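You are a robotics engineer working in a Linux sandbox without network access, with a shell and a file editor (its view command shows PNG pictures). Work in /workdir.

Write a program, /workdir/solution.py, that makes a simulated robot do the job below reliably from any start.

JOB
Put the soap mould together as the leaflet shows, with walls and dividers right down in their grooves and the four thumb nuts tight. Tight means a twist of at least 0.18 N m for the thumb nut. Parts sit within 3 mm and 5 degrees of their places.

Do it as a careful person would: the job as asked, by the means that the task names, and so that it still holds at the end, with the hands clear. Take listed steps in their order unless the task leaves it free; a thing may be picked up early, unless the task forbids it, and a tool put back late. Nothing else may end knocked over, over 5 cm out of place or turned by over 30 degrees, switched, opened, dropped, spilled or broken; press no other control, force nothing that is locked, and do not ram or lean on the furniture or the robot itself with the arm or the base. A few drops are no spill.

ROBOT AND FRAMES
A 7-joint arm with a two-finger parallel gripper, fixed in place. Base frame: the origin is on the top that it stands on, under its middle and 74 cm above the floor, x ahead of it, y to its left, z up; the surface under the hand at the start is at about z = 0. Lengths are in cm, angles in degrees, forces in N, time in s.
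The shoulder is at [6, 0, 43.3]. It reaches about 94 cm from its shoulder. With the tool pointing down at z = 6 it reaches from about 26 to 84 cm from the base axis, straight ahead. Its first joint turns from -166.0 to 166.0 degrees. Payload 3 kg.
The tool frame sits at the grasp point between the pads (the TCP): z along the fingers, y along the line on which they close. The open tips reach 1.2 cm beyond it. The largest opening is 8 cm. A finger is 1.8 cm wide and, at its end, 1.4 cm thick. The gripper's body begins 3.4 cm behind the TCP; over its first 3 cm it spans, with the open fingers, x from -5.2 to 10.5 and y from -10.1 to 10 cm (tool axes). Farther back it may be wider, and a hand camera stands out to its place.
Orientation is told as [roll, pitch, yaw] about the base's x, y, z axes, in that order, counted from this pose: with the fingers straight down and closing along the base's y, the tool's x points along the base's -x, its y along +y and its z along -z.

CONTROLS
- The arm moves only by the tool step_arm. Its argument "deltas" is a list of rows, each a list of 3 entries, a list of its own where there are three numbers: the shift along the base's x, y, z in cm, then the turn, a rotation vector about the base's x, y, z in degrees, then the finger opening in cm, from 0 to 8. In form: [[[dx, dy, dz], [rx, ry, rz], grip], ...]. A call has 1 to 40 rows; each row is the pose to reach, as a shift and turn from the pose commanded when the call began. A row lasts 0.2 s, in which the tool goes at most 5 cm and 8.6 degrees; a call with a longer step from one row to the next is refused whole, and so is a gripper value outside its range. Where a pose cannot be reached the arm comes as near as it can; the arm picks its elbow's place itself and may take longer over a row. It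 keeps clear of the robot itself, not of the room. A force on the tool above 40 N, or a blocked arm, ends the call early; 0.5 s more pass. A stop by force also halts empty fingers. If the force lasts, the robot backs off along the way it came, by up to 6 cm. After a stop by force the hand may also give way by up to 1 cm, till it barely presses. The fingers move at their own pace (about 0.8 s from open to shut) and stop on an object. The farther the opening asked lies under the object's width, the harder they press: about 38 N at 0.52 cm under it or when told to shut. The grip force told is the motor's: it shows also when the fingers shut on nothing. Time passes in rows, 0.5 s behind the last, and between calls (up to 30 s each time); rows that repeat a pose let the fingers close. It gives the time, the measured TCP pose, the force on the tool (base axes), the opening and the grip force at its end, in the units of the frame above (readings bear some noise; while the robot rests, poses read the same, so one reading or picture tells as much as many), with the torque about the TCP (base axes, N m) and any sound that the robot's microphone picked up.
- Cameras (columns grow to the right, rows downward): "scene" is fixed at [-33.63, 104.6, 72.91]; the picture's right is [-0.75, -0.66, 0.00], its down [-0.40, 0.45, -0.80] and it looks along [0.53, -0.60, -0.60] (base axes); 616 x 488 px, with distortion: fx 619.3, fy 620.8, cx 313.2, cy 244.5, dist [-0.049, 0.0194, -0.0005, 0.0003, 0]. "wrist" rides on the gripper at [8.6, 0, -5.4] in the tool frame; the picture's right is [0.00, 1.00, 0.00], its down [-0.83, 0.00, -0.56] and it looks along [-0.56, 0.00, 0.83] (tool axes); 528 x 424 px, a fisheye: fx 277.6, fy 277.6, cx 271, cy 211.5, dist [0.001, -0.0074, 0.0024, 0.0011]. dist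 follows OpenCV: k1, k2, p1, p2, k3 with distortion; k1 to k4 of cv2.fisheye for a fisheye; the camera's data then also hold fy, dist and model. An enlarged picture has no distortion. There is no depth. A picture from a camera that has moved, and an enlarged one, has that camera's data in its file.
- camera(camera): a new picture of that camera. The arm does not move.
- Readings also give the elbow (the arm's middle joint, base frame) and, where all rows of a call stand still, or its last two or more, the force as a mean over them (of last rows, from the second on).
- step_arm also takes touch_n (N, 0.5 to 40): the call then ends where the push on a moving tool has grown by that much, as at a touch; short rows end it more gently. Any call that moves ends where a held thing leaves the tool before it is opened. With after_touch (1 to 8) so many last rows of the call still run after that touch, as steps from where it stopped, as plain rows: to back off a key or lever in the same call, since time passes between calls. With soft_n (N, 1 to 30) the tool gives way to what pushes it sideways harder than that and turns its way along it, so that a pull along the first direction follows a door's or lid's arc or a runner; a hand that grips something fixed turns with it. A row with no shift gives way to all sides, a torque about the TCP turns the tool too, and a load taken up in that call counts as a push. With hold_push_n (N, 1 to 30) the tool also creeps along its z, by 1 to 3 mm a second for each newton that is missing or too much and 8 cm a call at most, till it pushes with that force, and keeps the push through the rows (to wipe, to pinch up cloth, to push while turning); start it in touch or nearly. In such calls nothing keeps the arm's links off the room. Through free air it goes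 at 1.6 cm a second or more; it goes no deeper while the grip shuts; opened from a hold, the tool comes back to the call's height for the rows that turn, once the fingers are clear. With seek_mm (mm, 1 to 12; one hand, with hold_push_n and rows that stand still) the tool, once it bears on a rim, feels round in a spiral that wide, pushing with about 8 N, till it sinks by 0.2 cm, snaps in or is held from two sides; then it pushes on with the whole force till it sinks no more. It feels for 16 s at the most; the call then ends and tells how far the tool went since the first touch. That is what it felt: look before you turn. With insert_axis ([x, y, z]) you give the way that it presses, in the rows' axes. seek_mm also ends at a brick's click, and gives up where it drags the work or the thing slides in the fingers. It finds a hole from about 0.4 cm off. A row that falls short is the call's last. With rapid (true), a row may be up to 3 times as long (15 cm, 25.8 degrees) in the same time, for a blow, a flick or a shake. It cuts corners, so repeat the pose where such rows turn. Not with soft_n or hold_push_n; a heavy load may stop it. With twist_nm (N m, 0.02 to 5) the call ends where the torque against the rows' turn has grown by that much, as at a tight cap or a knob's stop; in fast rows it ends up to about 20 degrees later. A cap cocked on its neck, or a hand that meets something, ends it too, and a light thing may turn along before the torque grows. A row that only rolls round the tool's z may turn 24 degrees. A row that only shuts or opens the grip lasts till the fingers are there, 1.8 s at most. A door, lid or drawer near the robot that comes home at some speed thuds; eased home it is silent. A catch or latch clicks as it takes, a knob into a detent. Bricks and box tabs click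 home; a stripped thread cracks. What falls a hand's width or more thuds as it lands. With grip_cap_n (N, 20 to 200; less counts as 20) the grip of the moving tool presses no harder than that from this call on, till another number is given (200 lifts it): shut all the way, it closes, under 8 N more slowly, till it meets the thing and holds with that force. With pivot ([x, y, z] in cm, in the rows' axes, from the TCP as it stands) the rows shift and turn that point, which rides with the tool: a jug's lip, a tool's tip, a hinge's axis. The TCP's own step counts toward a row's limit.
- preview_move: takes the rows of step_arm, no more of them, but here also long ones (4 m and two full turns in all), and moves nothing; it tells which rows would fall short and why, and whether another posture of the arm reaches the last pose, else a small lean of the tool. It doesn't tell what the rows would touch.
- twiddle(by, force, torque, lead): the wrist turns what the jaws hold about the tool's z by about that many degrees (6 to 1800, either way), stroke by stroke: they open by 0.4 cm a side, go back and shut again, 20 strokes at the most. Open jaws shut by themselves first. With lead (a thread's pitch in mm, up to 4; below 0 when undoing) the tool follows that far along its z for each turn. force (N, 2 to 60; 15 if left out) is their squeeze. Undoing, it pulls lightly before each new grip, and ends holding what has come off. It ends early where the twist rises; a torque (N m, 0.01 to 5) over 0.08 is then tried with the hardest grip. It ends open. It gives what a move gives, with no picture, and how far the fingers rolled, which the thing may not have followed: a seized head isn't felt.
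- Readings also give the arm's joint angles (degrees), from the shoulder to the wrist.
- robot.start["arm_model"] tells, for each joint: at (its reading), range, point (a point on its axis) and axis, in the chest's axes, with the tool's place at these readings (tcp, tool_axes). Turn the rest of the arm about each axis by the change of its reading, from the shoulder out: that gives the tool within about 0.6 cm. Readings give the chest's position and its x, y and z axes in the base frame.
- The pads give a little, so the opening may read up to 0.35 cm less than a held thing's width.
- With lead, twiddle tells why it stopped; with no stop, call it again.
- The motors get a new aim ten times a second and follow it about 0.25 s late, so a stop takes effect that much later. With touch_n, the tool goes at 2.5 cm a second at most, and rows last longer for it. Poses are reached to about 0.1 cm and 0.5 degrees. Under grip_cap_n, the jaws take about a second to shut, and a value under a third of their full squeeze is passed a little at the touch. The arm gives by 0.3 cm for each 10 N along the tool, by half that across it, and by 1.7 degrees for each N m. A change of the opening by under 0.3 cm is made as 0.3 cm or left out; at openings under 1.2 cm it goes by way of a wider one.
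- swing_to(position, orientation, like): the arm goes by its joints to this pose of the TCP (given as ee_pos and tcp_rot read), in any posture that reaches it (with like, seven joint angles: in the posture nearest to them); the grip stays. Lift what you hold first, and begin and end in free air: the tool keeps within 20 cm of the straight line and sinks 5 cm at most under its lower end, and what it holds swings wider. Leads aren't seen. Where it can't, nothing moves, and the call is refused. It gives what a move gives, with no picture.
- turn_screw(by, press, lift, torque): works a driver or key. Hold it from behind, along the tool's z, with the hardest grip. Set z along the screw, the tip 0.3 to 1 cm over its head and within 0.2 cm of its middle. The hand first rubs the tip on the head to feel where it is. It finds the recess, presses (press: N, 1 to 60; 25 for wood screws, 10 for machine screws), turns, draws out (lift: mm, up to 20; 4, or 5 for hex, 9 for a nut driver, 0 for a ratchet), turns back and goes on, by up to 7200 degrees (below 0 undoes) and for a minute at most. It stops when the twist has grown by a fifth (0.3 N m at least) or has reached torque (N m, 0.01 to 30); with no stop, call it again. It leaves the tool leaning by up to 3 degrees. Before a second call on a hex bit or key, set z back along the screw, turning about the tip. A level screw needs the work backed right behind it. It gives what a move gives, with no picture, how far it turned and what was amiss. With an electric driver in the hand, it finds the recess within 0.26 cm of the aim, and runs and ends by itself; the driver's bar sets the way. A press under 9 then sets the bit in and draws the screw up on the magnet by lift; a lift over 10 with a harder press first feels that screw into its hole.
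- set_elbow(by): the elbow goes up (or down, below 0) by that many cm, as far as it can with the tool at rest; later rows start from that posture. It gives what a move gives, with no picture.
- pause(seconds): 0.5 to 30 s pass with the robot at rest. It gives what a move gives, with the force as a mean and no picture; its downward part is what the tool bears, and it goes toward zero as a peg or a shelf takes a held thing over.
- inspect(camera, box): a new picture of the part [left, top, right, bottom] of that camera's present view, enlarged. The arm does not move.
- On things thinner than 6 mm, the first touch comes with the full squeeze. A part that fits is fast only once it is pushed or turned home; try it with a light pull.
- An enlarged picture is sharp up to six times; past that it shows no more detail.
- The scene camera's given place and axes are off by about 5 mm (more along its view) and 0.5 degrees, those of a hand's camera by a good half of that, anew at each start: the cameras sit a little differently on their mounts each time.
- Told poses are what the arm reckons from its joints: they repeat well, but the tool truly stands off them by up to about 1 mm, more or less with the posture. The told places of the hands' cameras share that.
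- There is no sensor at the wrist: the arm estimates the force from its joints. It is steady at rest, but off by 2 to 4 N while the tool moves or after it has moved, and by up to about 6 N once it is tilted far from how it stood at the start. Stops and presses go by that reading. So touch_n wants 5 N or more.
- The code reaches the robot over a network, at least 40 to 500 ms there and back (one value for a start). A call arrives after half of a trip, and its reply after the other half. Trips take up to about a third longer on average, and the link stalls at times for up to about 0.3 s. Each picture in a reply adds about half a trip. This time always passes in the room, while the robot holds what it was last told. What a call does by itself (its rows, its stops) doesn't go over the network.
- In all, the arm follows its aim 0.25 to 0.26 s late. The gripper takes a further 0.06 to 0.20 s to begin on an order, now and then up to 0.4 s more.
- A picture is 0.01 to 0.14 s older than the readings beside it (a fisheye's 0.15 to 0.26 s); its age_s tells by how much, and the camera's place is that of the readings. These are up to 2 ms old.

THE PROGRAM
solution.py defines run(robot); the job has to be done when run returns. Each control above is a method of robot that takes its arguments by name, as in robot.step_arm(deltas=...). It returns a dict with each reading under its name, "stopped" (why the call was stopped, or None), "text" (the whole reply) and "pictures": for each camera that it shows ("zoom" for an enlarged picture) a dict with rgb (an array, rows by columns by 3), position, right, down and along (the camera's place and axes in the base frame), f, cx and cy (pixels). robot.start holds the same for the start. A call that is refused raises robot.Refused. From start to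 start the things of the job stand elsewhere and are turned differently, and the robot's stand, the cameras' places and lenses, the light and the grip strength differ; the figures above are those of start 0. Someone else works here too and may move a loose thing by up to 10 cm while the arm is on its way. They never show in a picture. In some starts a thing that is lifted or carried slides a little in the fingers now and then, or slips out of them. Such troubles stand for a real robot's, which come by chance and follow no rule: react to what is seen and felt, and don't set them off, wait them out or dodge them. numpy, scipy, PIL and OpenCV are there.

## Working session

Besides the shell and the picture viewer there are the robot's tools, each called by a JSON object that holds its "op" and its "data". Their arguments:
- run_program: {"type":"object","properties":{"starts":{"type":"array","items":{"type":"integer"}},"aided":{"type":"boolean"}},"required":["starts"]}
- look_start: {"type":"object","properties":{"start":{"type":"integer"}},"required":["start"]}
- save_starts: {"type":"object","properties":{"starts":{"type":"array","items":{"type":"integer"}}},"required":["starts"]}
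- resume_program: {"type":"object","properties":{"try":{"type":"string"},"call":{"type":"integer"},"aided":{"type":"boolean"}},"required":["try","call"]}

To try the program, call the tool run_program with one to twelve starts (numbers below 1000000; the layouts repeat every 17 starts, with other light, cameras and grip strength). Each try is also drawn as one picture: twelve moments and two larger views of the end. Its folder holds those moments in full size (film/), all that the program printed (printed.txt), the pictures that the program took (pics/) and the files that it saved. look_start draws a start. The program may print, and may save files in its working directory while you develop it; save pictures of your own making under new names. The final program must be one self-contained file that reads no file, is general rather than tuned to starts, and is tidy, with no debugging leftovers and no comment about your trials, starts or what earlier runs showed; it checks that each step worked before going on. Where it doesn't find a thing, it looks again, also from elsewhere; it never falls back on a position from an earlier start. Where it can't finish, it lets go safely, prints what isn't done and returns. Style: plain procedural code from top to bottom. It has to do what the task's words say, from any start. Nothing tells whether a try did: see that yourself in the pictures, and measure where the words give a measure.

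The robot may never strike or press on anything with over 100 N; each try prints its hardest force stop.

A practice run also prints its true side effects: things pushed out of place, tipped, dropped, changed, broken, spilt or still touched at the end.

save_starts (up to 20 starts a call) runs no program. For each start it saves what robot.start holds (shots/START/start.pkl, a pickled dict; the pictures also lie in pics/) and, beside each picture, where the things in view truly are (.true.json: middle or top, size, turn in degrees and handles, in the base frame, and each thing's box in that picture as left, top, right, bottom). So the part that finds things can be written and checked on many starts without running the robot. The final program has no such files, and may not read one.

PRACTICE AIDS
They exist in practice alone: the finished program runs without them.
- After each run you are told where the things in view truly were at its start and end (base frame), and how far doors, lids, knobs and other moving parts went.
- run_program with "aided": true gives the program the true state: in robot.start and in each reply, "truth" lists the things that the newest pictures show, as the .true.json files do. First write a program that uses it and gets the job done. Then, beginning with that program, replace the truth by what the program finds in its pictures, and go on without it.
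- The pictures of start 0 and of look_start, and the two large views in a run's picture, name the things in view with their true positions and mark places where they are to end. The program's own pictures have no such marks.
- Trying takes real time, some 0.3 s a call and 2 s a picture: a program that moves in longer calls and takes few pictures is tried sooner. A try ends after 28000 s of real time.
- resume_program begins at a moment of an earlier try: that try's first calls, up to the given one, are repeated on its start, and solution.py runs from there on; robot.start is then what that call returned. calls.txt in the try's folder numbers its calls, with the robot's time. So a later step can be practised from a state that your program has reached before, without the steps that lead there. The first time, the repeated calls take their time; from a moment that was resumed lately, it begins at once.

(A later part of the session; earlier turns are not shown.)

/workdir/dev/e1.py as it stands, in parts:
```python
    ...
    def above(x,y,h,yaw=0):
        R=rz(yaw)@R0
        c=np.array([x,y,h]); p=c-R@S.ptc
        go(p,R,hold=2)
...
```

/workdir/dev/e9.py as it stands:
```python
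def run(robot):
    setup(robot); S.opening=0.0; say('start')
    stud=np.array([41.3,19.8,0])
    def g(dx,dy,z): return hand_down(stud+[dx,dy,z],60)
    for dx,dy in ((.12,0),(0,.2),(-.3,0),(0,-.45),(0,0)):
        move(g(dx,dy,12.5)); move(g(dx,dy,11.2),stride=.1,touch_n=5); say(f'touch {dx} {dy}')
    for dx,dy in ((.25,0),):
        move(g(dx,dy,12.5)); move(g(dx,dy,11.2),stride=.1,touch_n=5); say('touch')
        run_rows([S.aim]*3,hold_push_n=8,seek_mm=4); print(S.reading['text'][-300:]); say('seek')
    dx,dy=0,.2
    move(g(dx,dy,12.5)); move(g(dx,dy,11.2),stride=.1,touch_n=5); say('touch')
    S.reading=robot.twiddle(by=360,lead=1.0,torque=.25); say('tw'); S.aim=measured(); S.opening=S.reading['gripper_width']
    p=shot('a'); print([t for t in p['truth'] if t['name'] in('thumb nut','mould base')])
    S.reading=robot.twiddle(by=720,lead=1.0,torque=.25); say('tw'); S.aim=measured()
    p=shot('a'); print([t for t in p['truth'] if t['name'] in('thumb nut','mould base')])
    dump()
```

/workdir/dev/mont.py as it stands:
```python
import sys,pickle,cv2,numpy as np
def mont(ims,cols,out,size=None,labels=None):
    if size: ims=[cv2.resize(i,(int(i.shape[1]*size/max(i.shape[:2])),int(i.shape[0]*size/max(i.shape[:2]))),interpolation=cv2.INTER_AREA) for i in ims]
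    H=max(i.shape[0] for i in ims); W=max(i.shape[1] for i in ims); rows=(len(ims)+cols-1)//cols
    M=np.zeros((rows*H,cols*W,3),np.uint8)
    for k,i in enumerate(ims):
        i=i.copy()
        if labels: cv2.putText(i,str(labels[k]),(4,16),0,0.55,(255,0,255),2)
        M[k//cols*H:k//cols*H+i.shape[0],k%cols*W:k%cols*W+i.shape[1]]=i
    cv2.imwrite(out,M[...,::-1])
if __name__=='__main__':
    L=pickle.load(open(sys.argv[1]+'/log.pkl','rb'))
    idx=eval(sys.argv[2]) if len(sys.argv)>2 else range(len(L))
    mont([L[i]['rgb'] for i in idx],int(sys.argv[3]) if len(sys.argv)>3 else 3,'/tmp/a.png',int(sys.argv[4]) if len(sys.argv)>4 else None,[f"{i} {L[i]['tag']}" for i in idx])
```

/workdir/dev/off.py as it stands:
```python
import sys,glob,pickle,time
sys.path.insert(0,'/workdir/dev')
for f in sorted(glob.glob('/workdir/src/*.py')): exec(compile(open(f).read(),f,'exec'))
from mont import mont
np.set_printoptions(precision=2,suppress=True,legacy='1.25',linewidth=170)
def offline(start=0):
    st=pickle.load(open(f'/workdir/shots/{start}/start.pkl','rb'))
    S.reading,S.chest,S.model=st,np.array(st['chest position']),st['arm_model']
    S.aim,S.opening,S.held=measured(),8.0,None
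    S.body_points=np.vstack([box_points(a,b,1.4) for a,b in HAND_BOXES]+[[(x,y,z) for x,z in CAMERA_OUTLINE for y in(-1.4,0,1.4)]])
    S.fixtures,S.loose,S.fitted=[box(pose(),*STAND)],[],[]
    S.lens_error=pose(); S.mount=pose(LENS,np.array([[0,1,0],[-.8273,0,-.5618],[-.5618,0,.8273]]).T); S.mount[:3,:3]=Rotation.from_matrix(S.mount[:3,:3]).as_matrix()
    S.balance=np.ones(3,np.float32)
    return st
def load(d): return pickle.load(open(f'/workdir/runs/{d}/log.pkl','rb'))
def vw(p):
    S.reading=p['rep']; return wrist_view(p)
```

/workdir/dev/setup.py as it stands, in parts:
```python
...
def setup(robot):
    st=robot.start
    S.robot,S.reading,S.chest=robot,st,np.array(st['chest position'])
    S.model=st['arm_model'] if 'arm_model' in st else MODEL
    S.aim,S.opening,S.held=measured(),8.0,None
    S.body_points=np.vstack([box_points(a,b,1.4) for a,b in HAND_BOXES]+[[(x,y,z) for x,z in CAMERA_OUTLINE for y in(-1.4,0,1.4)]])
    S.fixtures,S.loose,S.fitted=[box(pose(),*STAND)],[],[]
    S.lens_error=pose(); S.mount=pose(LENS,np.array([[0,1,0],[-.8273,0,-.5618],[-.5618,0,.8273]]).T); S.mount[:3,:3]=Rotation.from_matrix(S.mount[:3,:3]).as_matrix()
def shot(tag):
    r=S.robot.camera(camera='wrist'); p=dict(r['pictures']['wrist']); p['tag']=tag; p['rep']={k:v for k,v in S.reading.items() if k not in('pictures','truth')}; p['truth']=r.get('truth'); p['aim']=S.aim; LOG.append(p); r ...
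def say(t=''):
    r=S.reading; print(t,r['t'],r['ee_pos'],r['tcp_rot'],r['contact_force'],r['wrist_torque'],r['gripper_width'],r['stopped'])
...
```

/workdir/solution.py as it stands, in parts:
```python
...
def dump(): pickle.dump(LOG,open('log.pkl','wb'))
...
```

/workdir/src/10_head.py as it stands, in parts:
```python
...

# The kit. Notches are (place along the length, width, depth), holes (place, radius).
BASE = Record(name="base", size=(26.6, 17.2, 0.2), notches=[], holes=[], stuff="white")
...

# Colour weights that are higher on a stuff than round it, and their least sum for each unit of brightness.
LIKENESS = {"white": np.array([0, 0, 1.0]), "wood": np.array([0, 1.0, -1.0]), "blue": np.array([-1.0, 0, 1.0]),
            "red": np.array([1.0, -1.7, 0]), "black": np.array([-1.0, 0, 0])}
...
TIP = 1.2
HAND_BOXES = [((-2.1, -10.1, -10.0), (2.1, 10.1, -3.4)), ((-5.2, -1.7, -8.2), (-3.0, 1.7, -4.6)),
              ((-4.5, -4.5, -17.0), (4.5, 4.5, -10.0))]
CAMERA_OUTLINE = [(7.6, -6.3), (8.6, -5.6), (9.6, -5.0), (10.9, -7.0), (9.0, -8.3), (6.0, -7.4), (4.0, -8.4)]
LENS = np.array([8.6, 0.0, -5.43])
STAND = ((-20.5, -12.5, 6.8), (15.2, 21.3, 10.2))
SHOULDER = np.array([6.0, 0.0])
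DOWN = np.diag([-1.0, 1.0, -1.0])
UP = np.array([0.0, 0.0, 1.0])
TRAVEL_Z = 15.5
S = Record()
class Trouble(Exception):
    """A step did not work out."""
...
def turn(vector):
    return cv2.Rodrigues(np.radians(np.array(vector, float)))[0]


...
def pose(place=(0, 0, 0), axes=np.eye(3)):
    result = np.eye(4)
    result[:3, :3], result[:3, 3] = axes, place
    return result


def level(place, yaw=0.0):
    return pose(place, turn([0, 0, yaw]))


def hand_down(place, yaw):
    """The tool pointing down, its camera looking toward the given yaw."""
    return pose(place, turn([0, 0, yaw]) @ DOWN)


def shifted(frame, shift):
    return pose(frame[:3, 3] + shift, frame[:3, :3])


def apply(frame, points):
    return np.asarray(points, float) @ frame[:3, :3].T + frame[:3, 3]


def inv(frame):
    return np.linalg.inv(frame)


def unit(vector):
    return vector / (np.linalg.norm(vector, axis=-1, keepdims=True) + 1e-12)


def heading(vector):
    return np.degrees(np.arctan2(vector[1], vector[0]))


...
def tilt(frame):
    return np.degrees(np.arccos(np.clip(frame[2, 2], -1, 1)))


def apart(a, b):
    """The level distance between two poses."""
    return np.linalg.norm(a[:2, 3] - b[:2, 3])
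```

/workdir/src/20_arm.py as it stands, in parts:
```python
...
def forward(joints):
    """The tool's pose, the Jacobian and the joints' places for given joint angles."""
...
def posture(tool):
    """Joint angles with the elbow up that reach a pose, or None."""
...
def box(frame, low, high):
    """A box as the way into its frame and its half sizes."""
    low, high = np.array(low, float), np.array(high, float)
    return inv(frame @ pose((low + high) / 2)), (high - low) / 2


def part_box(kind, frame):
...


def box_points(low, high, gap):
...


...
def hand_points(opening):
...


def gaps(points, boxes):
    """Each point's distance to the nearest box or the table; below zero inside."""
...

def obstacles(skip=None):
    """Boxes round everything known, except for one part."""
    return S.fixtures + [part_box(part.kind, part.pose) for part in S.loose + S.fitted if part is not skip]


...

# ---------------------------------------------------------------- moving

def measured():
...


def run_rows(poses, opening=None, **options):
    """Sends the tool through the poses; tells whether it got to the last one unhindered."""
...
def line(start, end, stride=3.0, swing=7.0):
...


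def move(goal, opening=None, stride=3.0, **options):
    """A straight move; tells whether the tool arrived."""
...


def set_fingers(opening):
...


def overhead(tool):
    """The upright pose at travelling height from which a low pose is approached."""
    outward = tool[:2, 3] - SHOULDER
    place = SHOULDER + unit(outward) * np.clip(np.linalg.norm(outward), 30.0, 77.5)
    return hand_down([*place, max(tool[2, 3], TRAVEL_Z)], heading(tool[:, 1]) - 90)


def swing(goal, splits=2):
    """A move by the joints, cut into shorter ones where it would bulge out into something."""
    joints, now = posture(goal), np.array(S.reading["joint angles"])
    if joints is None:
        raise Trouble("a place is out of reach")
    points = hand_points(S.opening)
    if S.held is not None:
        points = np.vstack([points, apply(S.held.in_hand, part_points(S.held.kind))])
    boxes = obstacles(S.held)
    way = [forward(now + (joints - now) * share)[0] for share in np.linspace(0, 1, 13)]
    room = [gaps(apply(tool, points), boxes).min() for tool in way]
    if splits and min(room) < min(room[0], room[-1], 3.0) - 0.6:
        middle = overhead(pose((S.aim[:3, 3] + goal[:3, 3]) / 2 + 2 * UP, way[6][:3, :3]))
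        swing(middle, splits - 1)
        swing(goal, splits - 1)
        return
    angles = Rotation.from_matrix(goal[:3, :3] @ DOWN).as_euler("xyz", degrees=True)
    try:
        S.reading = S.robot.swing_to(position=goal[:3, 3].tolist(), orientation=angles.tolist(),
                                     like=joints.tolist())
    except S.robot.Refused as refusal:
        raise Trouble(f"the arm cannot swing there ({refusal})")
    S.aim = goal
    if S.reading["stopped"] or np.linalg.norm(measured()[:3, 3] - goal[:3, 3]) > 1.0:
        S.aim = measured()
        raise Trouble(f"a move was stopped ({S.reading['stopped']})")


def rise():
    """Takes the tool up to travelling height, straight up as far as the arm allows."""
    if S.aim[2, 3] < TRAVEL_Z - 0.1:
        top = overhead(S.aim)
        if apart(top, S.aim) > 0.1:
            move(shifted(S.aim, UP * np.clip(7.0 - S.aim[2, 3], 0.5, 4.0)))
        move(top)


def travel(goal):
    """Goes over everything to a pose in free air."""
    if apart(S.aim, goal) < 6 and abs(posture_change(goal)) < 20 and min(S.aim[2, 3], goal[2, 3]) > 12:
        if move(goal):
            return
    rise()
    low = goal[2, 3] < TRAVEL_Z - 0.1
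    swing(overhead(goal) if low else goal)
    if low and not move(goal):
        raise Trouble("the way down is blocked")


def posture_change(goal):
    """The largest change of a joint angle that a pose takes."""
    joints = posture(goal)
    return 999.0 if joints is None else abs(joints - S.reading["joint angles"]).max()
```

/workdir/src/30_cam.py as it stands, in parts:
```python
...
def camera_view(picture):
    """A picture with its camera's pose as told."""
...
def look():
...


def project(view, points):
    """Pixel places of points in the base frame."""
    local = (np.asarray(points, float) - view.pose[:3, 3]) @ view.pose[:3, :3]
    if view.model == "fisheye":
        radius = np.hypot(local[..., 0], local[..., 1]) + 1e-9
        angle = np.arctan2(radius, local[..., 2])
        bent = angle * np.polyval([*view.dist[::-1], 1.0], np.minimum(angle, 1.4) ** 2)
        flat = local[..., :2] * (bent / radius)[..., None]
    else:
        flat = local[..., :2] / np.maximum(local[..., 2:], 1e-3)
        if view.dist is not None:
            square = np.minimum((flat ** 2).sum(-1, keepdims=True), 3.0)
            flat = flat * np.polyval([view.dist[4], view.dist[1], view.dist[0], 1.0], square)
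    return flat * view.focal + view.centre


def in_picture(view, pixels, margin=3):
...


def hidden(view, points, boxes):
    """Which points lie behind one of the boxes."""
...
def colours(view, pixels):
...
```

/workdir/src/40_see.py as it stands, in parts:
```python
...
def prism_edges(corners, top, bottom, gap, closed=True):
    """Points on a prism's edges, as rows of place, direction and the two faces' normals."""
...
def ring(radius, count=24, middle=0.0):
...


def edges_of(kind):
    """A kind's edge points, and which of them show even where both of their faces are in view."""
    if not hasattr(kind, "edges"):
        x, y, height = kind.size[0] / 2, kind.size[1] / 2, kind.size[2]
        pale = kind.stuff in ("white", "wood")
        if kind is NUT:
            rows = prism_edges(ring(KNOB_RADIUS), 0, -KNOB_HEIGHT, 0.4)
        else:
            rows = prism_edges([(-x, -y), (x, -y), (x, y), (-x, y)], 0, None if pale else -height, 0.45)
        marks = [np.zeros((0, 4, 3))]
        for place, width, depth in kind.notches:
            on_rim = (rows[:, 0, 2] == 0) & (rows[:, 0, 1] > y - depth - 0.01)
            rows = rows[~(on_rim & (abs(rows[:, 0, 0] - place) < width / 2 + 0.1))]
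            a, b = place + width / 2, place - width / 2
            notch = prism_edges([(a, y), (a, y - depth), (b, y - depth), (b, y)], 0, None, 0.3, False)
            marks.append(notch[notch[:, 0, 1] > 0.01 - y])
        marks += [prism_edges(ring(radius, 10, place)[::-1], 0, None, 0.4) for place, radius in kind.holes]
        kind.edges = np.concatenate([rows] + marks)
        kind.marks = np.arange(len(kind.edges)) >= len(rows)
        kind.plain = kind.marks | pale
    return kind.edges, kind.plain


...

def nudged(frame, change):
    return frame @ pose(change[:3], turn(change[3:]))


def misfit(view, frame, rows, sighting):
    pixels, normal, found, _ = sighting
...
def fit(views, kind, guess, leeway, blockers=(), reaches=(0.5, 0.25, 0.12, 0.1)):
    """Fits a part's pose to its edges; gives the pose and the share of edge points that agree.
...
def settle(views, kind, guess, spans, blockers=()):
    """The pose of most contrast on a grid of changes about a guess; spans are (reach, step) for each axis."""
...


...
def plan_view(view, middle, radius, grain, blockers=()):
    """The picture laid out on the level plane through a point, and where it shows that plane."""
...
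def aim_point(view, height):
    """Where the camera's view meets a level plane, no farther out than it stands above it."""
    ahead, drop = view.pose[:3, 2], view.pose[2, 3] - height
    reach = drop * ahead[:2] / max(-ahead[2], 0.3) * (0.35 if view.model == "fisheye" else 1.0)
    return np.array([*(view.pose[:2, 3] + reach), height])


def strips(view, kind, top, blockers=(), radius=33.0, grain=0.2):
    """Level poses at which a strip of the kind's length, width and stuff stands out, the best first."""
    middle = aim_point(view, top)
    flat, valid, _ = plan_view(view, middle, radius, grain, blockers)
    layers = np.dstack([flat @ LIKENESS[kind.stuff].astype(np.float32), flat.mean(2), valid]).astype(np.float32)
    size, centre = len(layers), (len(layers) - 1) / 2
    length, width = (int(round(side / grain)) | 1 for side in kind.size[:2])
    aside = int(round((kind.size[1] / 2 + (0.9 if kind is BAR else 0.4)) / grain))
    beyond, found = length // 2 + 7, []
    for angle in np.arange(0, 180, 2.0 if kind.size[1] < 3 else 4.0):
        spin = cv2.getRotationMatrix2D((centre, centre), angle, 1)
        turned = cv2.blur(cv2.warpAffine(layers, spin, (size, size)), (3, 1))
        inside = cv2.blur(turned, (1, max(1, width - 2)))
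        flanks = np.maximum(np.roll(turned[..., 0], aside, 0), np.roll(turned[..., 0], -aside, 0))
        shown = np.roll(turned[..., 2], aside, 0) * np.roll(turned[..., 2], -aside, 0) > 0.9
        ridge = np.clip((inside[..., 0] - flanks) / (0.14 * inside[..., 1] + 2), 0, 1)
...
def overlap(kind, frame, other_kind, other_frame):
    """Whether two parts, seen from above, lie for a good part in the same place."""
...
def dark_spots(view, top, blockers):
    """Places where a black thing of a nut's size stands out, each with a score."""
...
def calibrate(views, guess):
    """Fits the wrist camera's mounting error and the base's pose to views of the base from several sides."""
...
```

{"op": "resume_program", "data": {"try": "011_start1", "call": 192, "aided": true}}

```text
start 1: the program crashed; ended at 282 s after 0 calls; force stops 0; side effects: mould nut0 is still touched; picture: runs/013_start1/film.png
truly, at the start (base frame, cm): side wall middle [33.5, 50.0, 3.5], turned 180.0 degrees; end wall middle [34.5, 56.0, 3.5], turned 180.0 degrees; clamp bar middle [37.1, 69.4, 1.8], turned 69.0 degrees; side wall middle [33.5, 12.0, 3.5], turned 0.0 degrees; end wall middle [34.5, 6.0, 3.5], turned 0.0 degrees; clamp bar middle [27.5, -8.2, 1.8], turned -46.0 degrees; long divider middle [34.5, 61.5, 3.4], turned 0.0 degrees; short divider middle [34.5, 0.5, 3.4], turned 0.0 degrees; thumb nut middle [13.7, 46.7, 1.2], turned -172.0 degrees; thumb nut middle [10.7, 33.6, 1.2], turned 2.0 degrees; thumb nut middle [14.0, 28.1, 1.2], turned -1.0 degrees; thumb nut middle [9.9, 22.3, 1.2], turned -178.0 degrees; mould base middle [34.5, 31.0, 5.4], turned -90.0 degrees; mould work board middle [31.5, 31.0, 1.2], turned -90.0 degrees; soap mould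 leaflet middle [58.5, 31.0, 13.3], turned -90.0 degrees
truly, at the end (base frame, cm): side wall middle [41.3, 31.0, 5.5], turned 90.0 degrees; end wall middle [34.6, 40.6, 5.5], turned 180.0 degrees; clamp bar middle [34.6, 42.2, 8.3], turned 90.0 degrees; side wall middle [27.7, 31.0, 5.5], turned -90.0 degrees; end wall middle [34.5, 21.4, 5.5], turned 0.0 degrees; clamp bar middle [34.6, 19.8, 8.3], turned -90.0 degrees; long divider middle [34.6, 31.0, 5.4], turned 90.0 degrees; short divider middle [34.6, 31.0, 5.4], turned 0.0 degrees; thumb nut middle [41.3, 19.8, 11.2], turned 49.0 degrees; thumb nut middle [10.7, 33.6, 1.2], turned 2.0 degrees; thumb nut middle [14.0, 28.1, 1.2], turned -1.0 degrees; thumb nut middle [9.9, 22.3, 1.2], turned -178.0 degrees; mould base middle [34.5, 31.0, 5.4], turned -90.0 degrees; mould work board middle [31.5, 31.0, 1.2], turned -90.0 degrees; soap mould leaflet middle [58.5, 31.0, 13.3], turned -90.0 degrees
Traceback (most recent call last):
  File "solution.py", line 377, in <module>
    MODEL={"at": [67.68, 2.98, -0.11, 137.83, 0.0, 39.22, 67.5], "range": [[-164.0, 164.0], [-99.0, 99.0], [-164.0, 164.0], [6.0, 174.0], [-164.0, 164.0], [-33.0, 179.0], [-209.0, 119.0]], "point": [[6.0, 0.0, 0.0], [6.0, 0.0, 0.0], [6.62, 1.52, 31.56], [9.77, 9.13, 31.13], [21.47, 37.48, 6.59], [21.47, 37.48, 6.59], [24.82, 45.6, -4.12]], "axis": [[0.0, 0.0, 1.0], [-0.9251, 0.3798, 0.0], [0.0197, 0.0481, 0.9987], [-0.9244, 0.3815, -0.0001], [0.2412, 0.5841, -0.775], [-0.9244, 0.3815, -0.0001], [-0.0001, -0.0005, -1.0]], "slides": [false, false, false, false, false, false, false], "tcp": [24.82, 45.6, -14.12], "tool_axes": [[-1.0, -0.0013, 0.0001], [-0.0013, 1.0, -0.0005], [-0.0001, -0.0005, -1.0]]}
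                                                                                                                                                                                                                                                                                                                                                                                                                                                                                                                                                          ^^^^^
NameError: name 'false' is not defined. Did you mean: 'False'?
```

```bash
cd /workdir && sed -i '1s/false/False/g' dev/setup.py && cat src/10_head.py src/20_arm.py src/30_cam.py dev/setup.py dev/e9.py > solution.py
```

```text
(no output)
```

{"op": "resume_program", "data": {"try": "011_start1", "call": 192, "aided": true}}

```text
start 1: the program ran to its end; ended at 384 s after 19 calls; force stops 0; side effects: none; picture: runs/014_start1/film.png
truly, at the start (base frame, cm): side wall middle [33.5, 50.0, 3.5], turned 180.0 degrees; end wall middle [34.5, 56.0, 3.5], turned 180.0 degrees; clamp bar middle [37.1, 69.4, 1.8], turned 69.0 degrees; side wall middle [33.5, 12.0, 3.5], turned 0.0 degrees; end wall middle [34.5, 6.0, 3.5], turned 0.0 degrees; clamp bar middle [27.5, -8.2, 1.8], turned -46.0 degrees; long divider middle [34.5, 61.5, 3.4], turned 0.0 degrees; short divider middle [34.5, 0.5, 3.4], turned 0.0 degrees; thumb nut middle [13.7, 46.7, 1.2], turned -172.0 degrees; thumb nut middle [10.7, 33.6, 1.2], turned 2.0 degrees; thumb nut middle [14.0, 28.1, 1.2], turned -1.0 degrees; thumb nut middle [9.9, 22.3, 1.2], turned -178.0 degrees; mould base middle [34.5, 31.0, 5.4], turned -90.0 degrees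; mould work board middle [31.5, 31.0, 1.2], turned -90.0 degrees; soap mould leaflet middle [58.5, 31.0, 13.3], turned -90.0 degrees
truly, at the end (base frame, cm): side wall middle [41.5, 31.1, 5.5], turned 90.0 degrees; end wall middle [34.7, 40.6, 5.5], turned 180.0 degrees; clamp bar middle [34.7, 42.2, 8.3], turned 90.0 degrees; side wall middle [27.9, 31.1, 5.5], turned -90.0 degrees; end wall middle [34.6, 21.5, 5.5], turned 0.0 degrees; clamp bar middle [34.7, 20.0, 8.3], turned -90.0 degrees; long divider middle [34.6, 31.1, 5.4], turned 90.0 degrees; short divider middle [34.6, 31.1, 5.4], turned 0.0 degrees; thumb nut middle [41.5, 19.9, 10.4], turned 45.0 degrees; thumb nut middle [10.7, 33.6, 1.2], turned 2.0 degrees; thumb nut middle [14.3, 28.1, 1.2], turned -1.0 degrees; thumb nut middle [9.9, 22.3, 1.2], turned -178.0 degrees; mould base middle [34.7, 31.1, 5.4], turned -90.0 degrees; mould work board middle [31.7, 31.1, 1.2], turned -90.0 degrees; soap mould leaflet middle [58.5, 31.0, 13.3], turned -90.0 degrees
 far along as the tool got
touch 302.4 [41.6, 19.82, 12.06] [0.4, 0.1, 59.8] [1.0, -0.4, 0.4] [-0.06, 0.01, -0.03] 2.41 stopped in row 7: the force on the tool changed by as much as was asked; the commanded pose now lies on the row's line, as far along as the tool got
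tool's z of: [200.0, -230.0]
the tool went since the first touch: [-0.02, -0.13, -0.08]
chest position: [0.01, -0.0, 43.29]
chest axes: [[1.0, 0.0, 0.0], [0.0, 1.0, 0.0], [0.0, 0.0, 1.0]]
stopped in row 3: it sank and bears again, or is held from two sides; the commanded pose is now the measured one
seek 308.4 [41.6, 19.7, 11.96] [0.3, -0.2, 59.6] [1.6, -2.0, -1.4] [-0.12, 0.04, -0.05] 2.41 stopped in row 3: it sank and bears again, or is held from two sides; the commanded pose is now the measured one
touch 311.8 [41.39, 19.9, 11.95] [0.4, -0.2, 59.6] [2.3, -1.2, -4.2] [0.17, 0.13, -0.13] 2.41 stopped in row 7: the force on the tool changed by as much as was asked; the commanded pose now lies on the row's line, as far along as the tool got
tw 331.5 [41.46, 19.95, 11.89] [0.1, 0.3, -120.4] [-0.8, -0.2, -0.7] [-0.04, -0.01, -0.03] 3.84 None
[{'name': 'thumb nut', 'centre': [41.5, 19.9, 10.6], 'size': [2.6, 2.6, 2.4], 'yaw': 45.0, 'tilt': 0, 'foot_top_z': [9.4, 11.8]}, {'name': 'thumb nut', 'centre': [10.7, 33.6, 1.2], 'size': [2.6, 2.6, 2.4], 'yaw': 2.0, 'tilt': 0, 'foot_top_z': [0.0, 2.4]}, {'name': 'thumb nut', 'centre': [14.3, 28.1, 1.2], 'size': [2.6, 2.6, 2.4], 'yaw': -1.0, 'tilt': 3, 'foot_top_z': [0.0, 2.5]}, {'name': 'thumb nut', 'centre': [9.9, 22.3, 1.2], 'size': [2.6, 2.6, 2.4], 'yaw': -178.0, 'tilt': 0, 'foot_top_z': [0.0, 2.4]}, {'name': 'mould base', 'centre': [34.6, 31.1, 5.4], 'size': [27.0, 17.6, 8.4], 'yaw': -90.0, 'tilt': 0, 'foot_top_z': [1.2, 9.6]}]
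tw 383.5 [41.4, 19.89, 11.66] [0.6, 0.4, -121.1] [1.1, 0.6, -0.6] [-0.02, -0.02, 0.0] 3.84 None
[{'name': 'thumb nut', 'centre': [41.5, 19.9, 10.4], 'size': [2.6, 2.6, 2.4], 'yaw': 45.0, 'tilt': 0, 'foot_top_z': [9.2, 11.6]}, {'name': 'thumb nut', 'centre': [10.7, 33.6, 1.2], 'size': [2.6, 2.6, 2.4], 'yaw': 2.0, 'tilt': 0, 'foot_top_z': [0.0, 2.4]}, {'name': 'thumb nut', 'centre': [14.3, 28.1, 1.2], 'size': [2.6, 2.6, 2.4], 'yaw': -1.0, 'tilt': 3, 'foot_top_z': [0.0, 2.5]}, {'name': 'thumb nut', 'centre': [9.9, 22.3, 1.2], 'size': [2.6, 2.6, 2.4], 'yaw': -178.0, 'tilt': 0, 'foot_top_z': [0.0, 2.4]}, {'name': 'mould base', 'centre': [34.7, 31.1, 5.4], 'size': [27.0, 17.6, 8.4], 'yaw': -90.0, 'tilt': 0, 'foot_top_z': [1.2, 9.6]}]
```

```bash
cd /workdir && cut -c1-110 runs/014_start1/printed.txt | head -7; python3 dev/mont.py runs/011_start1 "[i for i,p in enumerate(L) if i>=56][:8]" 4 420
```

```text
start 281.5 [41.26, 19.8, 12.43] [-0.3, 0.0, 60.3] [-0.4, -1.5, -0.8] [0.15, -0.07, 0.0] 2.43 None
touch 0.12 0 284.9 [41.5, 19.78, 12.0] [0.2, -0.2, 59.8] [0.4, -0.8, -0.2] [0.08, -0.03, -0.07] 2.43 stopped i
touch 0 0.2 288.4 [41.4, 19.99, 12.0] [0.4, 0.1, 59.8] [-0.5, -0.2, -0.5] [0.05, -0.06, -0.07] 2.43 stopped in
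touch -0.3 0 291.9 [41.15, 19.81, 11.94] [0.5, 0.1, 59.8] [1.5, -1.3, 0.0] [0.11, 0.03, 0.02] 2.41 stopped in 
touch 0 -0.45 295.3 [41.28, 19.49, 11.95] [0.4, 0.1, 59.9] [-0.4, 1.4, -2.5] [0.1, 0.12, 0.01] 2.41 stopped in
touch 0 0 299.1 [41.38, 19.84, 12.06] [0.4, 0.1, 59.8] [-0.3, 0.8, -0.5] [-0.1, -0.1, -0.08] 2.41 stopped in r
touch 302.4 [41.6, 19.82, 12.06] [0.4, 0.1, 59.8] [1.0, -0.4, 0.4] [-0.06, 0.01, -0.03] 2.41 stopped in row 7:
```

View /tmp/a.png

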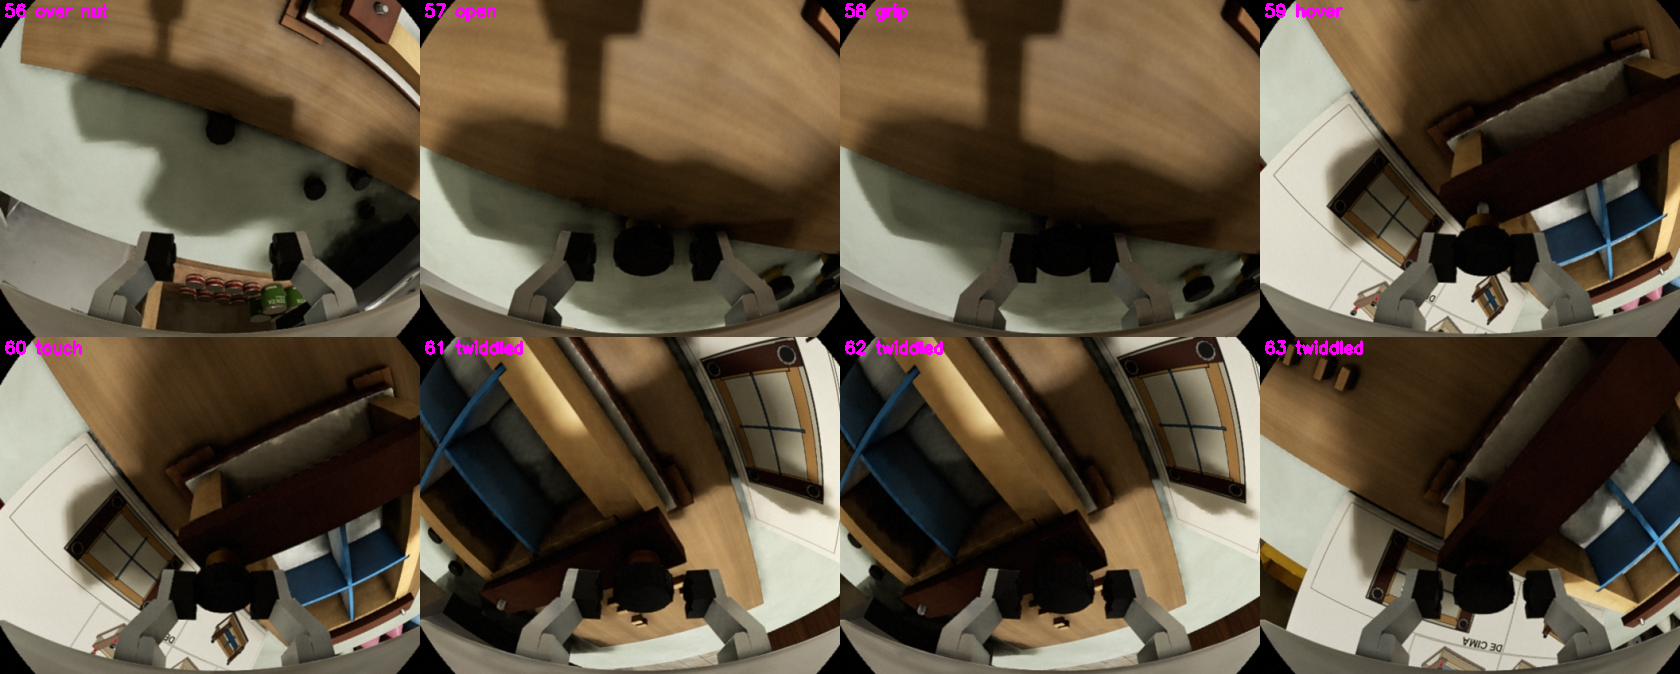

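```bash
cd /workdir && cat > dev/e10.py <<'E'
def run(robot):
    setup(robot); S.opening=3.84; say('start')
    def nut():
        p=shot('a'); return [(t['centre'],t['yaw']) for t in p['truth'] if t['name']=='thumb nut' and t['centre'][2]>8]
    print(nut())
    for tq in (.1,.14,.18,.22,.26,.3,.35,.4,.5):
        S.reading=robot.twiddle(by=400,lead=1.0,torque=tq); S.aim=measured()
        print(tq,S.reading.get('fingers rolled'),nut(),str(S.reading['stopped'])[-40:],[ (k,v) for k,v in S.reading.items() if 'sound' in k or 'heard' in k])
    print(list(S.reading))
E
cat src/10_head.py src/20_arm.py src/30_cam.py dev/setup.py dev/e10.py > solution.py
```

```text
(no output)
```

{"op": "resume_program", "data": {"try": "011_start1", "call": 198, "aided": true}}

```text
start 1: the program ran to its end; ended at 628 s after 19 calls; force stops 0; side effects: none; picture: runs/015_start1/film.png
truly, at the start (base frame, cm): side wall middle [33.5, 50.0, 3.5], turned 180.0 degrees; end wall middle [34.5, 56.0, 3.5], turned 180.0 degrees; clamp bar middle [37.1, 69.4, 1.8], turned 69.0 degrees; side wall middle [33.5, 12.0, 3.5], turned 0.0 degrees; end wall middle [34.5, 6.0, 3.5], turned 0.0 degrees; clamp bar middle [27.5, -8.2, 1.8], turned -46.0 degrees; long divider middle [34.5, 61.5, 3.4], turned 0.0 degrees; short divider middle [34.5, 0.5, 3.4], turned 0.0 degrees; thumb nut middle [13.7, 46.7, 1.2], turned -172.0 degrees; thumb nut middle [10.7, 33.6, 1.2], turned 2.0 degrees; thumb nut middle [14.0, 28.1, 1.2], turned -1.0 degrees; thumb nut middle [9.9, 22.3, 1.2], turned -178.0 degrees; mould base middle [34.5, 31.0, 5.4], turned -90.0 degrees; mould work board middle [31.5, 31.0, 1.2], turned -90.0 degrees; soap mould leaflet middle [58.5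, 31.0, 13.3], turned -90.0 degrees
truly, at the end (base frame, cm): side wall middle [41.4, 30.9, 5.4], turned 90.0 degrees; end wall middle [34.6, 40.5, 5.5], turned 180.0 degrees; clamp bar middle [34.6, 42.1, 8.3], turned 90.0 degrees; side wall middle [27.8, 30.9, 5.5], turned -90.0 degrees; end wall middle [34.6, 21.3, 5.5], turned 0.0 degrees; clamp bar middle [34.6, 19.7, 8.3], turned -90.0 degrees; long divider middle [34.6, 30.9, 5.4], turned 90.0 degrees; short divider middle [34.6, 30.9, 5.4], turned 0.0 degrees; thumb nut middle [41.3, 19.7, 10.1], turned 11.0 degrees; thumb nut middle [10.7, 33.6, 1.2], turned 2.0 degrees; thumb nut middle [14.0, 28.0, 1.2], turned -1.0 degrees; thumb nut middle [9.9, 22.3, 1.2], turned -178.0 degrees; mould base middle [34.5, 30.9, 5.4], turned -90.0 degrees; mould work board middle [31.5, 31.0, 1.2], turned -90.0 degrees; soap mould leaflet middle [58.5, 31.0, 13.3], turned -90.0 degrees
start 412.5 [41.3, 19.74, 11.29] [-0.2, 0.1, -121.6] [1.0, 1.0, -1.1] [-0.07, -0.06, -0.09] 3.84 None
[([41.3, 19.7, 10.1], -136.0)]
0.1 142.0 [([41.3, 19.7, 10.1], 35.0)] t the wrist rose to the torque asked for []
0.14 0.0 [([41.3, 19.7, 10.1], 32.0)] t the wrist rose to the torque asked for []
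0.18 1.0 [([41.3, 19.7, 10.1], 29.0)] t the wrist rose to the torque asked for []
0.22 1.0 [([41.3, 19.7, 10.1], 21.0)] t the wrist rose to the torque asked for []
0.26 1.0 [([41.3, 19.7, 10.1], 19.0)] t the wrist rose to the torque asked for []
0.3 1.0 [([41.3, 19.7, 10.1], 19.0)] t the wrist rose to the torque asked for []
0.35 400.0 [([41.4, 19.7, 10.1], 15.0)] None []
0.4 400.0 [([41.4, 19.7, 10.1], 13.0)] None []
0.5 400.0 [([41.3, 19.7, 10.1], 11.0)] None []
['stopped', 'text', 't', 'ee_pos', 'tcp_rot', 'contact_force', 'mean force', 'wrist_torque', 'gripper_width', 'grip_force', 'joint angles', 'elbow', 'chest position', 'chest axes', 'fingers rolled', 'strokes', 'truth', 'pictures']
```

```bash
cd /workdir && python3 - <<'E'
import pickle,numpy as np
for s in list(range(17))+[17,23,31,40,57,1006,5003]:
    st=pickle.load(open(f'shots/{s}/start.pkl','rb')); p=st['ee_pos']
    print(s,p,round(np.hypot(p[0]-6,p[1])),st['tcp_rot'][2],end=' | ')
E
python3 - <<'E'
import pickle
L=pickle.load(open('/workdir/runs/004_start0/log.pkl','rb'))
z=[p for p in L if 'model' not in p][0]; print({k:v for k,v in z.items() if k not in('rgb','rep','truth')})
print([(i,p['tag']) for i,p in enumerate(L)])
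E
```

```text
0 [46.09, 15.09, 27.69] 43 0.1 | 1 [24.83, 45.59, 29.18] 49 0.1 | 2 [37.33, 31.03, 32.12] 44 0.0 | 3 [26.05, 38.51, 30.96] 43 0.1 | 4 [42.62, 13.53, 30.87] 39 0.0 | 5 [2.25, 38.53, 26.53] 39 0.1 | 6 [16.27, 48.56, 33.04] 50 0.0 | 7 [-0.22, 49.47, 31.61] 50 0.1 | 8 [6.4, 51.88, 31.77] 52 0.0 | 9 [51.09, 22.85, 30.61] 51 0.0 | 10 [24.6, 35.58, 26.84] 40 0.0 | 11 [-6.25, 45.11, 27.53] 47 0.1 | 12 [4.02, 51.58, 30.74] 52 0.0 | 13 [36.42, 32.13, 25.65] 44 0.2 | 14 [44.4, 12.79, 30.27] 40 0.0 | 15 [19.4, 37.22, 33.96] 40 0.0 | 16 [32.21, 32.25, 32.73] 42 0.1 | 17 [30.59, 33.12, 32.34] 41 0.0 | 23 [39.56, 34.07, 26.1] 48 -0.3 | 31 [19.45, 49.5, 28.79] 51 0.1 | 40 [23.47, 35.86, 27.78] 40 -0.2 | 57 [19.34, 39.05, 33.36] 41 0.0 | 1006 [51.1, 22.86, 31.81] 51 0.1 | 5003 [-4.33, 43.81, 33.02] 45 0.0 | {'position': array([29.96, 21.94, 23.98]), 'right': array([-0.0019,  1.    , -0.0013]), 'down': array([0.8272, 0.0023, 0.5618]), 'along': array([ 0.5619, -0.    , -0.8272]), 'f': 983.1, 'cx': 259.6, 'cy': 719.2, 'age_s': 0.174, 'tag': 'side mid'}
[(0, 'side'), (1, 'side mid'), (2, 'side far'), (3, 'side near'), (4, 'end mid'), (5, 'long mid'), (6, 'base'), (7, 'stud'), (8, 'stud')]
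```

```bash
cd /workdir && python3 - <<'E'
p='src/10_head.py'; s=open(p).read()
a=s.index('# The kit.'); b=s.index('# Colour weights')
s=s[:a]+'''# The kit. Notches are (place along the length, width, depth) and holes (place, radius). A part is
# held so far off its middle and so deep under its top; it starts to engage so high over its seat.
BASE = Record(name="base", size=(26.6, 17.2, 0.2), stuff="white", notches=[], holes=[])
SIDE = Record(name="side wall", count=2, size=(26.0, 2.0, 4.5), stuff="wood", offset=1.0, depth=1.6, entry=6.4,
              notches=[(-9.6, 1.3, 0.6), (0.0, 0.5, 0.6), (9.6, 1.3, 0.6)], holes=[(-11.2, 0.375), (11.2, 0.375)])
END = Record(name="end wall", count=2, size=(12.7, 1.2, 4.5), stuff="wood", offset=0.0, depth=1.6, entry=4.5,
             notches=[(0.0, 0.5, 0.4)], holes=[])
LONG = Record(name="long divider", count=1, size=(18.7, 0.4, 4.4), stuff="blue", offset=1.0, depth=1.6, entry=4.5,
              notches=[(0.0, 0.5, 0.4)], holes=[])
SHORT = Record(name="short divider", count=1, size=(12.7, 0.4, 4.4), stuff="blue", offset=-1.7, depth=1.6, entry=4.5,
               notches=[], holes=[])
BAR = Record(name="clamp bar", count=2, size=(17.0, 3.4, 1.2), stuff="red", offset=0.0, depth=-0.12, entry=1.9,
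             notches=[], holes=[(-6.8, 0.4), (6.8, 0.4)])
NUT = Record(name="thumb nut", count=4, size=(2.6, 2.6, 2.4), stuff="black", entry=0.7, notches=[], holes=[])
STUD = Record(name="stud", size=(0.6, 0.6, 0.7), stuff="white", notches=[], holes=[])
KIT = [SIDE, END, LONG, SHORT, BAR, NUT]
STUD_U, STUD_V, STUD_HEIGHT = 11.2, 6.8, 6.4
KNOB_RADIUS, KNOB_HEIGHT, COLLAR_RADIUS, THREAD_LEAD = 1.27, 1.25, 0.85, 1.0
BOARD_TOP, BASE_TOP = 1.2, 3.2
BOARD = ((-40.0, -19.5, -BASE_TOP), (40.0, 13.5, BOARD_TOP - BASE_TOP))
ON_FLAT = (0.3, 0.3, 0.003, 0.01, 0.01, 1.5)

'''+s[b:]
s=s.replace('''def apart(a, b):''','''def level_way(yaw):
    return np.array([np.cos(np.radians(yaw)), np.sin(np.radians(yaw)), 0.0])


def nudged(frame, change):
    """A pose shifted along and turned about its own axes."""
    return frame @ pose(change[:3], turn(change[3:]))


def apart(a, b):''')
open(p,'w').write(s)

p='src/40_see.py'; s=open(p).read()
s=s.replace('''def nudged(frame, change):
    return frame @ pose(change[:3], turn(change[3:]))


''','')
s=s.replace('''        pale = kind.stuff in ("white", "wood")
        if kind is NUT:
            rows = prism_edges(ring(KNOB_RADIUS), 0, -KNOB_HEIGHT, 0.4)
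''','''        pale = kind is BASE or kind.stuff == "wood"
        if kind is NUT:
            rows = prism_edges(ring(KNOB_RADIUS), 0, -KNOB_HEIGHT, 0.4)
        elif kind is STUD:
            rows = prism_edges(ring(x), -0.08, -height, 0.2)
''')
s=s.replace('''def strips(view, kind, top, blockers=(), radius=33.0, grain=0.2):''','''def strips(view, kind, top, blockers=()):''')
s=s.replace('''    middle = aim_point(view, top)
    flat, valid, _ = plan_view(view, middle, radius, grain, blockers)''','''    middle, grain = aim_point(view, top), 0.4 if kind is BASE else 0.2
    flat, valid, _ = plan_view(view, middle, 160 * grain, grain, blockers)''')
s=s.replace("aside = int(round((kind.size[1] / 2 + (0.9 if kind is BAR else 0.4)) / grain))","aside = int(round((kind.size[1] / 2 + (0.9 if kind.size[1] > 3 else 0.4)) / grain))")
s=s.replace('''    reach = drop * ahead[:2] / max(-ahead[2], 0.3) * (0.35 if view.model == "fisheye" else 1.0)
''','''    reach = drop * ahead[:2] / max(-ahead[2], 0.3) * (0.5 if view.model == "fisheye" else 1.0)
''').replace('''"""Where the camera's view meets a level plane, no farther out than it stands above it."""''','''"""The middle of what a camera sees well of a level plane."""''')
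open(p,'w').write(s)

p='src/20_arm.py'; s=open(p).read()
a=s.index('def obstacles('); b=s.index('# ---------------------------------------------------------------- moving')
s=s[:a]+'''def part_boxes(parts, margin=0.0):
    return [(into, half + [margin, margin, 0]) for into, half in (part_box(part.kind, part.pose) for part in parts)]


def obstacles(skip=None):
    """Boxes round everything known, except for one part."""
    return S.fixtures + part_boxes([part for part in S.loose + S.fitted if part is not skip])


def clearance(tool, opening, skip=None):
    """The room round the fingers, or that round the hand less a margin if this is less."""
    near = [(into, half) for into, half in obstacles(skip) if (abs(apply(into, tool[:3, 3])) < half + 20).all()]
    room = gaps(apply(tool, hand_points(opening)), near)
    room[:len(S.body_points)] -= 0.4
    return room.min()


def reachable(tool):
    """Whether the arm reaches a pose with its wrist clear of things."""
    wrist = apply(tool, [0, 0, -20.7]) - [*SHOULDER, S.chest[2]]
    joints = posture(tool) if np.linalg.norm(wrist) < 82 else None
    return joints is not None and gaps(forward(joints)[2][5:7], S.fixtures).min() > 6.5


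'''+s[b:]
a=s.index('def overhead('); b=s.index('def swing(')
s=s[:a]+'''def overhead(tool):
    """The nearest pose in free air at travelling height with the same attitude, or None."""
    outward = unit(np.array([*(tool[:2, 3] - SHOULDER), 0]))
    sense = 1 if np.linalg.norm(tool[:2, 3] - SHOULDER) < 50 else -1
    for step in (0, 1.5, 3, 5, 7, 10, 14):
        top = shifted(tool, UP * max(0, TRAVEL_Z - tool[2, 3]) + sense * step * outward)
        if clearance(top, S.opening, S.held) > 1.0 and reachable(top):
            return top
    return None


'''+s[b:]
s=s.replace('''        swing(middle, splits - 1)
        swing(goal, splits - 1)
        return
''','''        if middle is not None:
            swing(middle, splits - 1)
            swing(goal, splits - 1)
            return
''')
a=s.index('def rise('); b=s.index('def posture_change(')
s=s[:a]+'''def rise():
    """Takes the tool up to travelling height: the way it came down, or else straight up."""
    way, S.way_out = S.way_out or [shifted(S.aim, UP * np.clip(TRAVEL_Z - S.aim[2, 3], 0, 5))], []
    if S.aim[2, 3] < TRAVEL_Z - 0.1:
        for step in way:
            if step[2, 3] > S.aim[2, 3] + 0.1 and not move(step, stride=1.5):
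                break
    if S.aim[2, 3] < TRAVEL_Z - 0.1:
        top = overhead(S.aim)
        if not move(shifted(S.aim, UP * (TRAVEL_Z - S.aim[2, 3])) if top is None else top) and S.aim[2, 3] < 13:
            raise Trouble("the way up is blocked")


def travel(goal):
    """Goes over everything to a pose in free air."""
    rise()
    if not (apart(S.aim, goal) < 6 and posture_change(goal) < 20 and move(goal)):
        swing(goal)


'''+s[b:]
open(p,'w').write(s)

p='src/30_cam.py'; s=open(p).read()
s=s.replace('''def project(view''','''def look_closely(point, radius):
    """An enlarged picture of what lies within a radius of a point."""
    view = look()
    half = max(44.0, view.focal[0] * radius / np.linalg.norm(point - view.pose[:3, 3]))
    middle = np.clip(project(view, point), half + 1, np.array(view.rgb.shape[1::-1]) - half - 1)
    try:
        reply = S.robot.inspect(camera="wrist", box=[*(middle - half).tolist(), *(middle + half).tolist()])
    except S.robot.Refused:
        return view
    close = wrist_view(reply["pictures"]["zoom"])
    close.rgb = cv2.resize(close.rgb, None, fx=0.5, fy=0.5, interpolation=cv2.INTER_AREA)
    close.focal, close.centre = close.focal / 2, close.centre / 2 - 0.25
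    return close


def go_to_lookout(point, height, yaw=None, lead=0.4, unlike=None):
    """Takes the camera so high over a point and so many heights short of it, or as nearly so as it can.

    It looks toward the given yaw if there is one, and not from the same side as the view named unlike.
    """
    options = []
    start = heading(S.aim[:, 1]) - 90 if yaw is None else yaw
    for spin, share, more in itertools.product(range(-180, 180, 15), (1, 0.8, 0.65), (0, 0.2, -0.2, -0.4, 0.45)):
        lens = point + height * share * (UP - max(lead + more, 0.0) * level_way(start + spin))
        tool = hand_down(lens, start + spin) @ pose(-LENS)
        cost = abs(spin) / (150 if yaw is None else 60) + 4 * (1 - share) + 3 * abs(more)
        if unlike is not None and unit(lens - point) @ unit(unlike.pose[:3, 3] - point) > 0.87:
            cost += 6
        if 27 < np.linalg.norm(tool[:2, 3] - SHOULDER) < 79 and tool[2, 3] > TRAVEL_Z - 0.1:
            options.append((cost, tool))
    for _, tool in sorted(options, key=lambda option: option[0]):
        if clearance(tool, 8.0) > 2.5 and reachable(tool):
            travel(tool)
            return
    raise Trouble("there is no place to look from")


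def project(view''')
open(p,'w').write(s)
E
cat > src/50_find.py <<'E'
# ---------------------------------------------------------------- the work place

def ground(points):
    """The height of the table, the board or the base under points."""
    local = apply(inv(S.base), points)[..., :2]
    on_board = ((local > BOARD[0][:2]) & (local < BOARD[1][:2])).all(-1)
    return np.where((abs(local) < (13.5, 8.8)).all(-1), BASE_TOP, np.where(on_board, BOARD_TOP, 0.0))


def set_base(frame):
    """Notes the base's pose, and boxes round the stand, the leaflet, the board and what is fixed on it."""
    S.base, low = frame, BOARD[1][2]
    S.screens = [box(pose(), *STAND), box(frame @ pose([0, 14.5, -BASE_TOP], turn([-27, 0, 0])), (-24, 0, 0), (24, 3, 30))]
    S.fixtures = S.screens + S.racks + [box(frame, *BOARD), box(frame, (-13.5, -8.8, low), (13.5, 8.8, 0))]
    for u, v in itertools.product((-1, 1), repeat=2):
        S.fixtures.append(box(frame @ pose([12.4 * u, 7.7 * v, low]), (-2.3, -2.3, 0), (2.3, 2.3, 1.2)))
        S.fixtures.append(box(frame @ pose([STUD_U * u, STUD_V * v, 0]), (-0.3, -0.3, 0), (0.3, 0.3, STUD_HEIGHT)))


def base_in(view):
    for score, frame in strips(view, BASE, BASE_TOP):
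        frame, quality = fit([view], BASE, frame, (1, 1, 0.5, 0.3, 0.3, 3), reaches=(1.2, 0.6, 0.3))
        if score > 0.6 and quality > 0.6:
            return level([*frame[:2, 3], BASE_TOP], heading(frame[:, 0]))
    return None


def find_base():
    """Finds the base, tells its front from its back and calibrates the wrist camera on it."""
    height, frame = 34.0, None
    move(shifted(S.aim, UP * max(0.0, height - S.aim[2, 3])))
    bearing = heading(S.aim[:2, 3] - SHOULDER)
    for spin in (0, -40, 40, -80, 80, -120, 120):
        if spin and abs(bearing + spin) < 150:
            swing(hand_down([*(SHOULDER + 44 * level_way(bearing + spin)[:2]), height], bearing + spin), 0)
        frame = base_in(look())
        if frame is None:
            frame = base_in(camera_view(S.robot.camera(camera="scene")["pictures"]["scene"]))
        if frame is not None:
            break
    else:
        raise Trouble("the mould's base is nowhere to be seen")
    if frame[:2, 1] @ (frame[:2, 3] - SHOULDER) < 0:
        frame = frame @ level((0, 0, 0), 180)
    go_to_lookout(frame[:3, 3], height + 3, heading(frame[:, 0]) + 180, 0.15)
    views = [look()]
    rims = apply(frame, [[(u, v, BOARD[1][2]) for u in range(-12, 13)] for v in (-16.5, 16.5)])
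    colour = np.median(colours(views[0], project(views[0], rims)), axis=1)
    paleness = colour[:, 2] / (colour[:, 0] + 1)
    if paleness[0] > paleness[1] + 0.15:
        frame = frame @ level((0, 0, 0), 180)
    set_base(frame)
    for spin in (270, 180, 90):
        go_to_lookout(frame[:3, 3], 26.0, heading(frame[:, 0]) + spin, 0.33)
        views.append(look())
    frame, quality = calibrate(views, frame)
    if quality < 0.6:
        raise Trouble("the mould's base cannot be measured")
    set_base(frame)
    return views


def remeasure_mould(view, leeway, blockers=()):
    """Brings the poses of the base and of the fitted walls, dividers and bars up to date."""
    flat = (leeway, leeway, 0.003, 0.01, 0.01, 4 * leeway)
    reaches = (2 * leeway + 0.1, 0.15, 0.1)
    frame, quality = fit([view], BASE, S.base, flat, part_boxes(S.fitted + S.loose, 0.05) + list(blockers), reaches)
    if quality > 0.5:
        for part in S.fitted:
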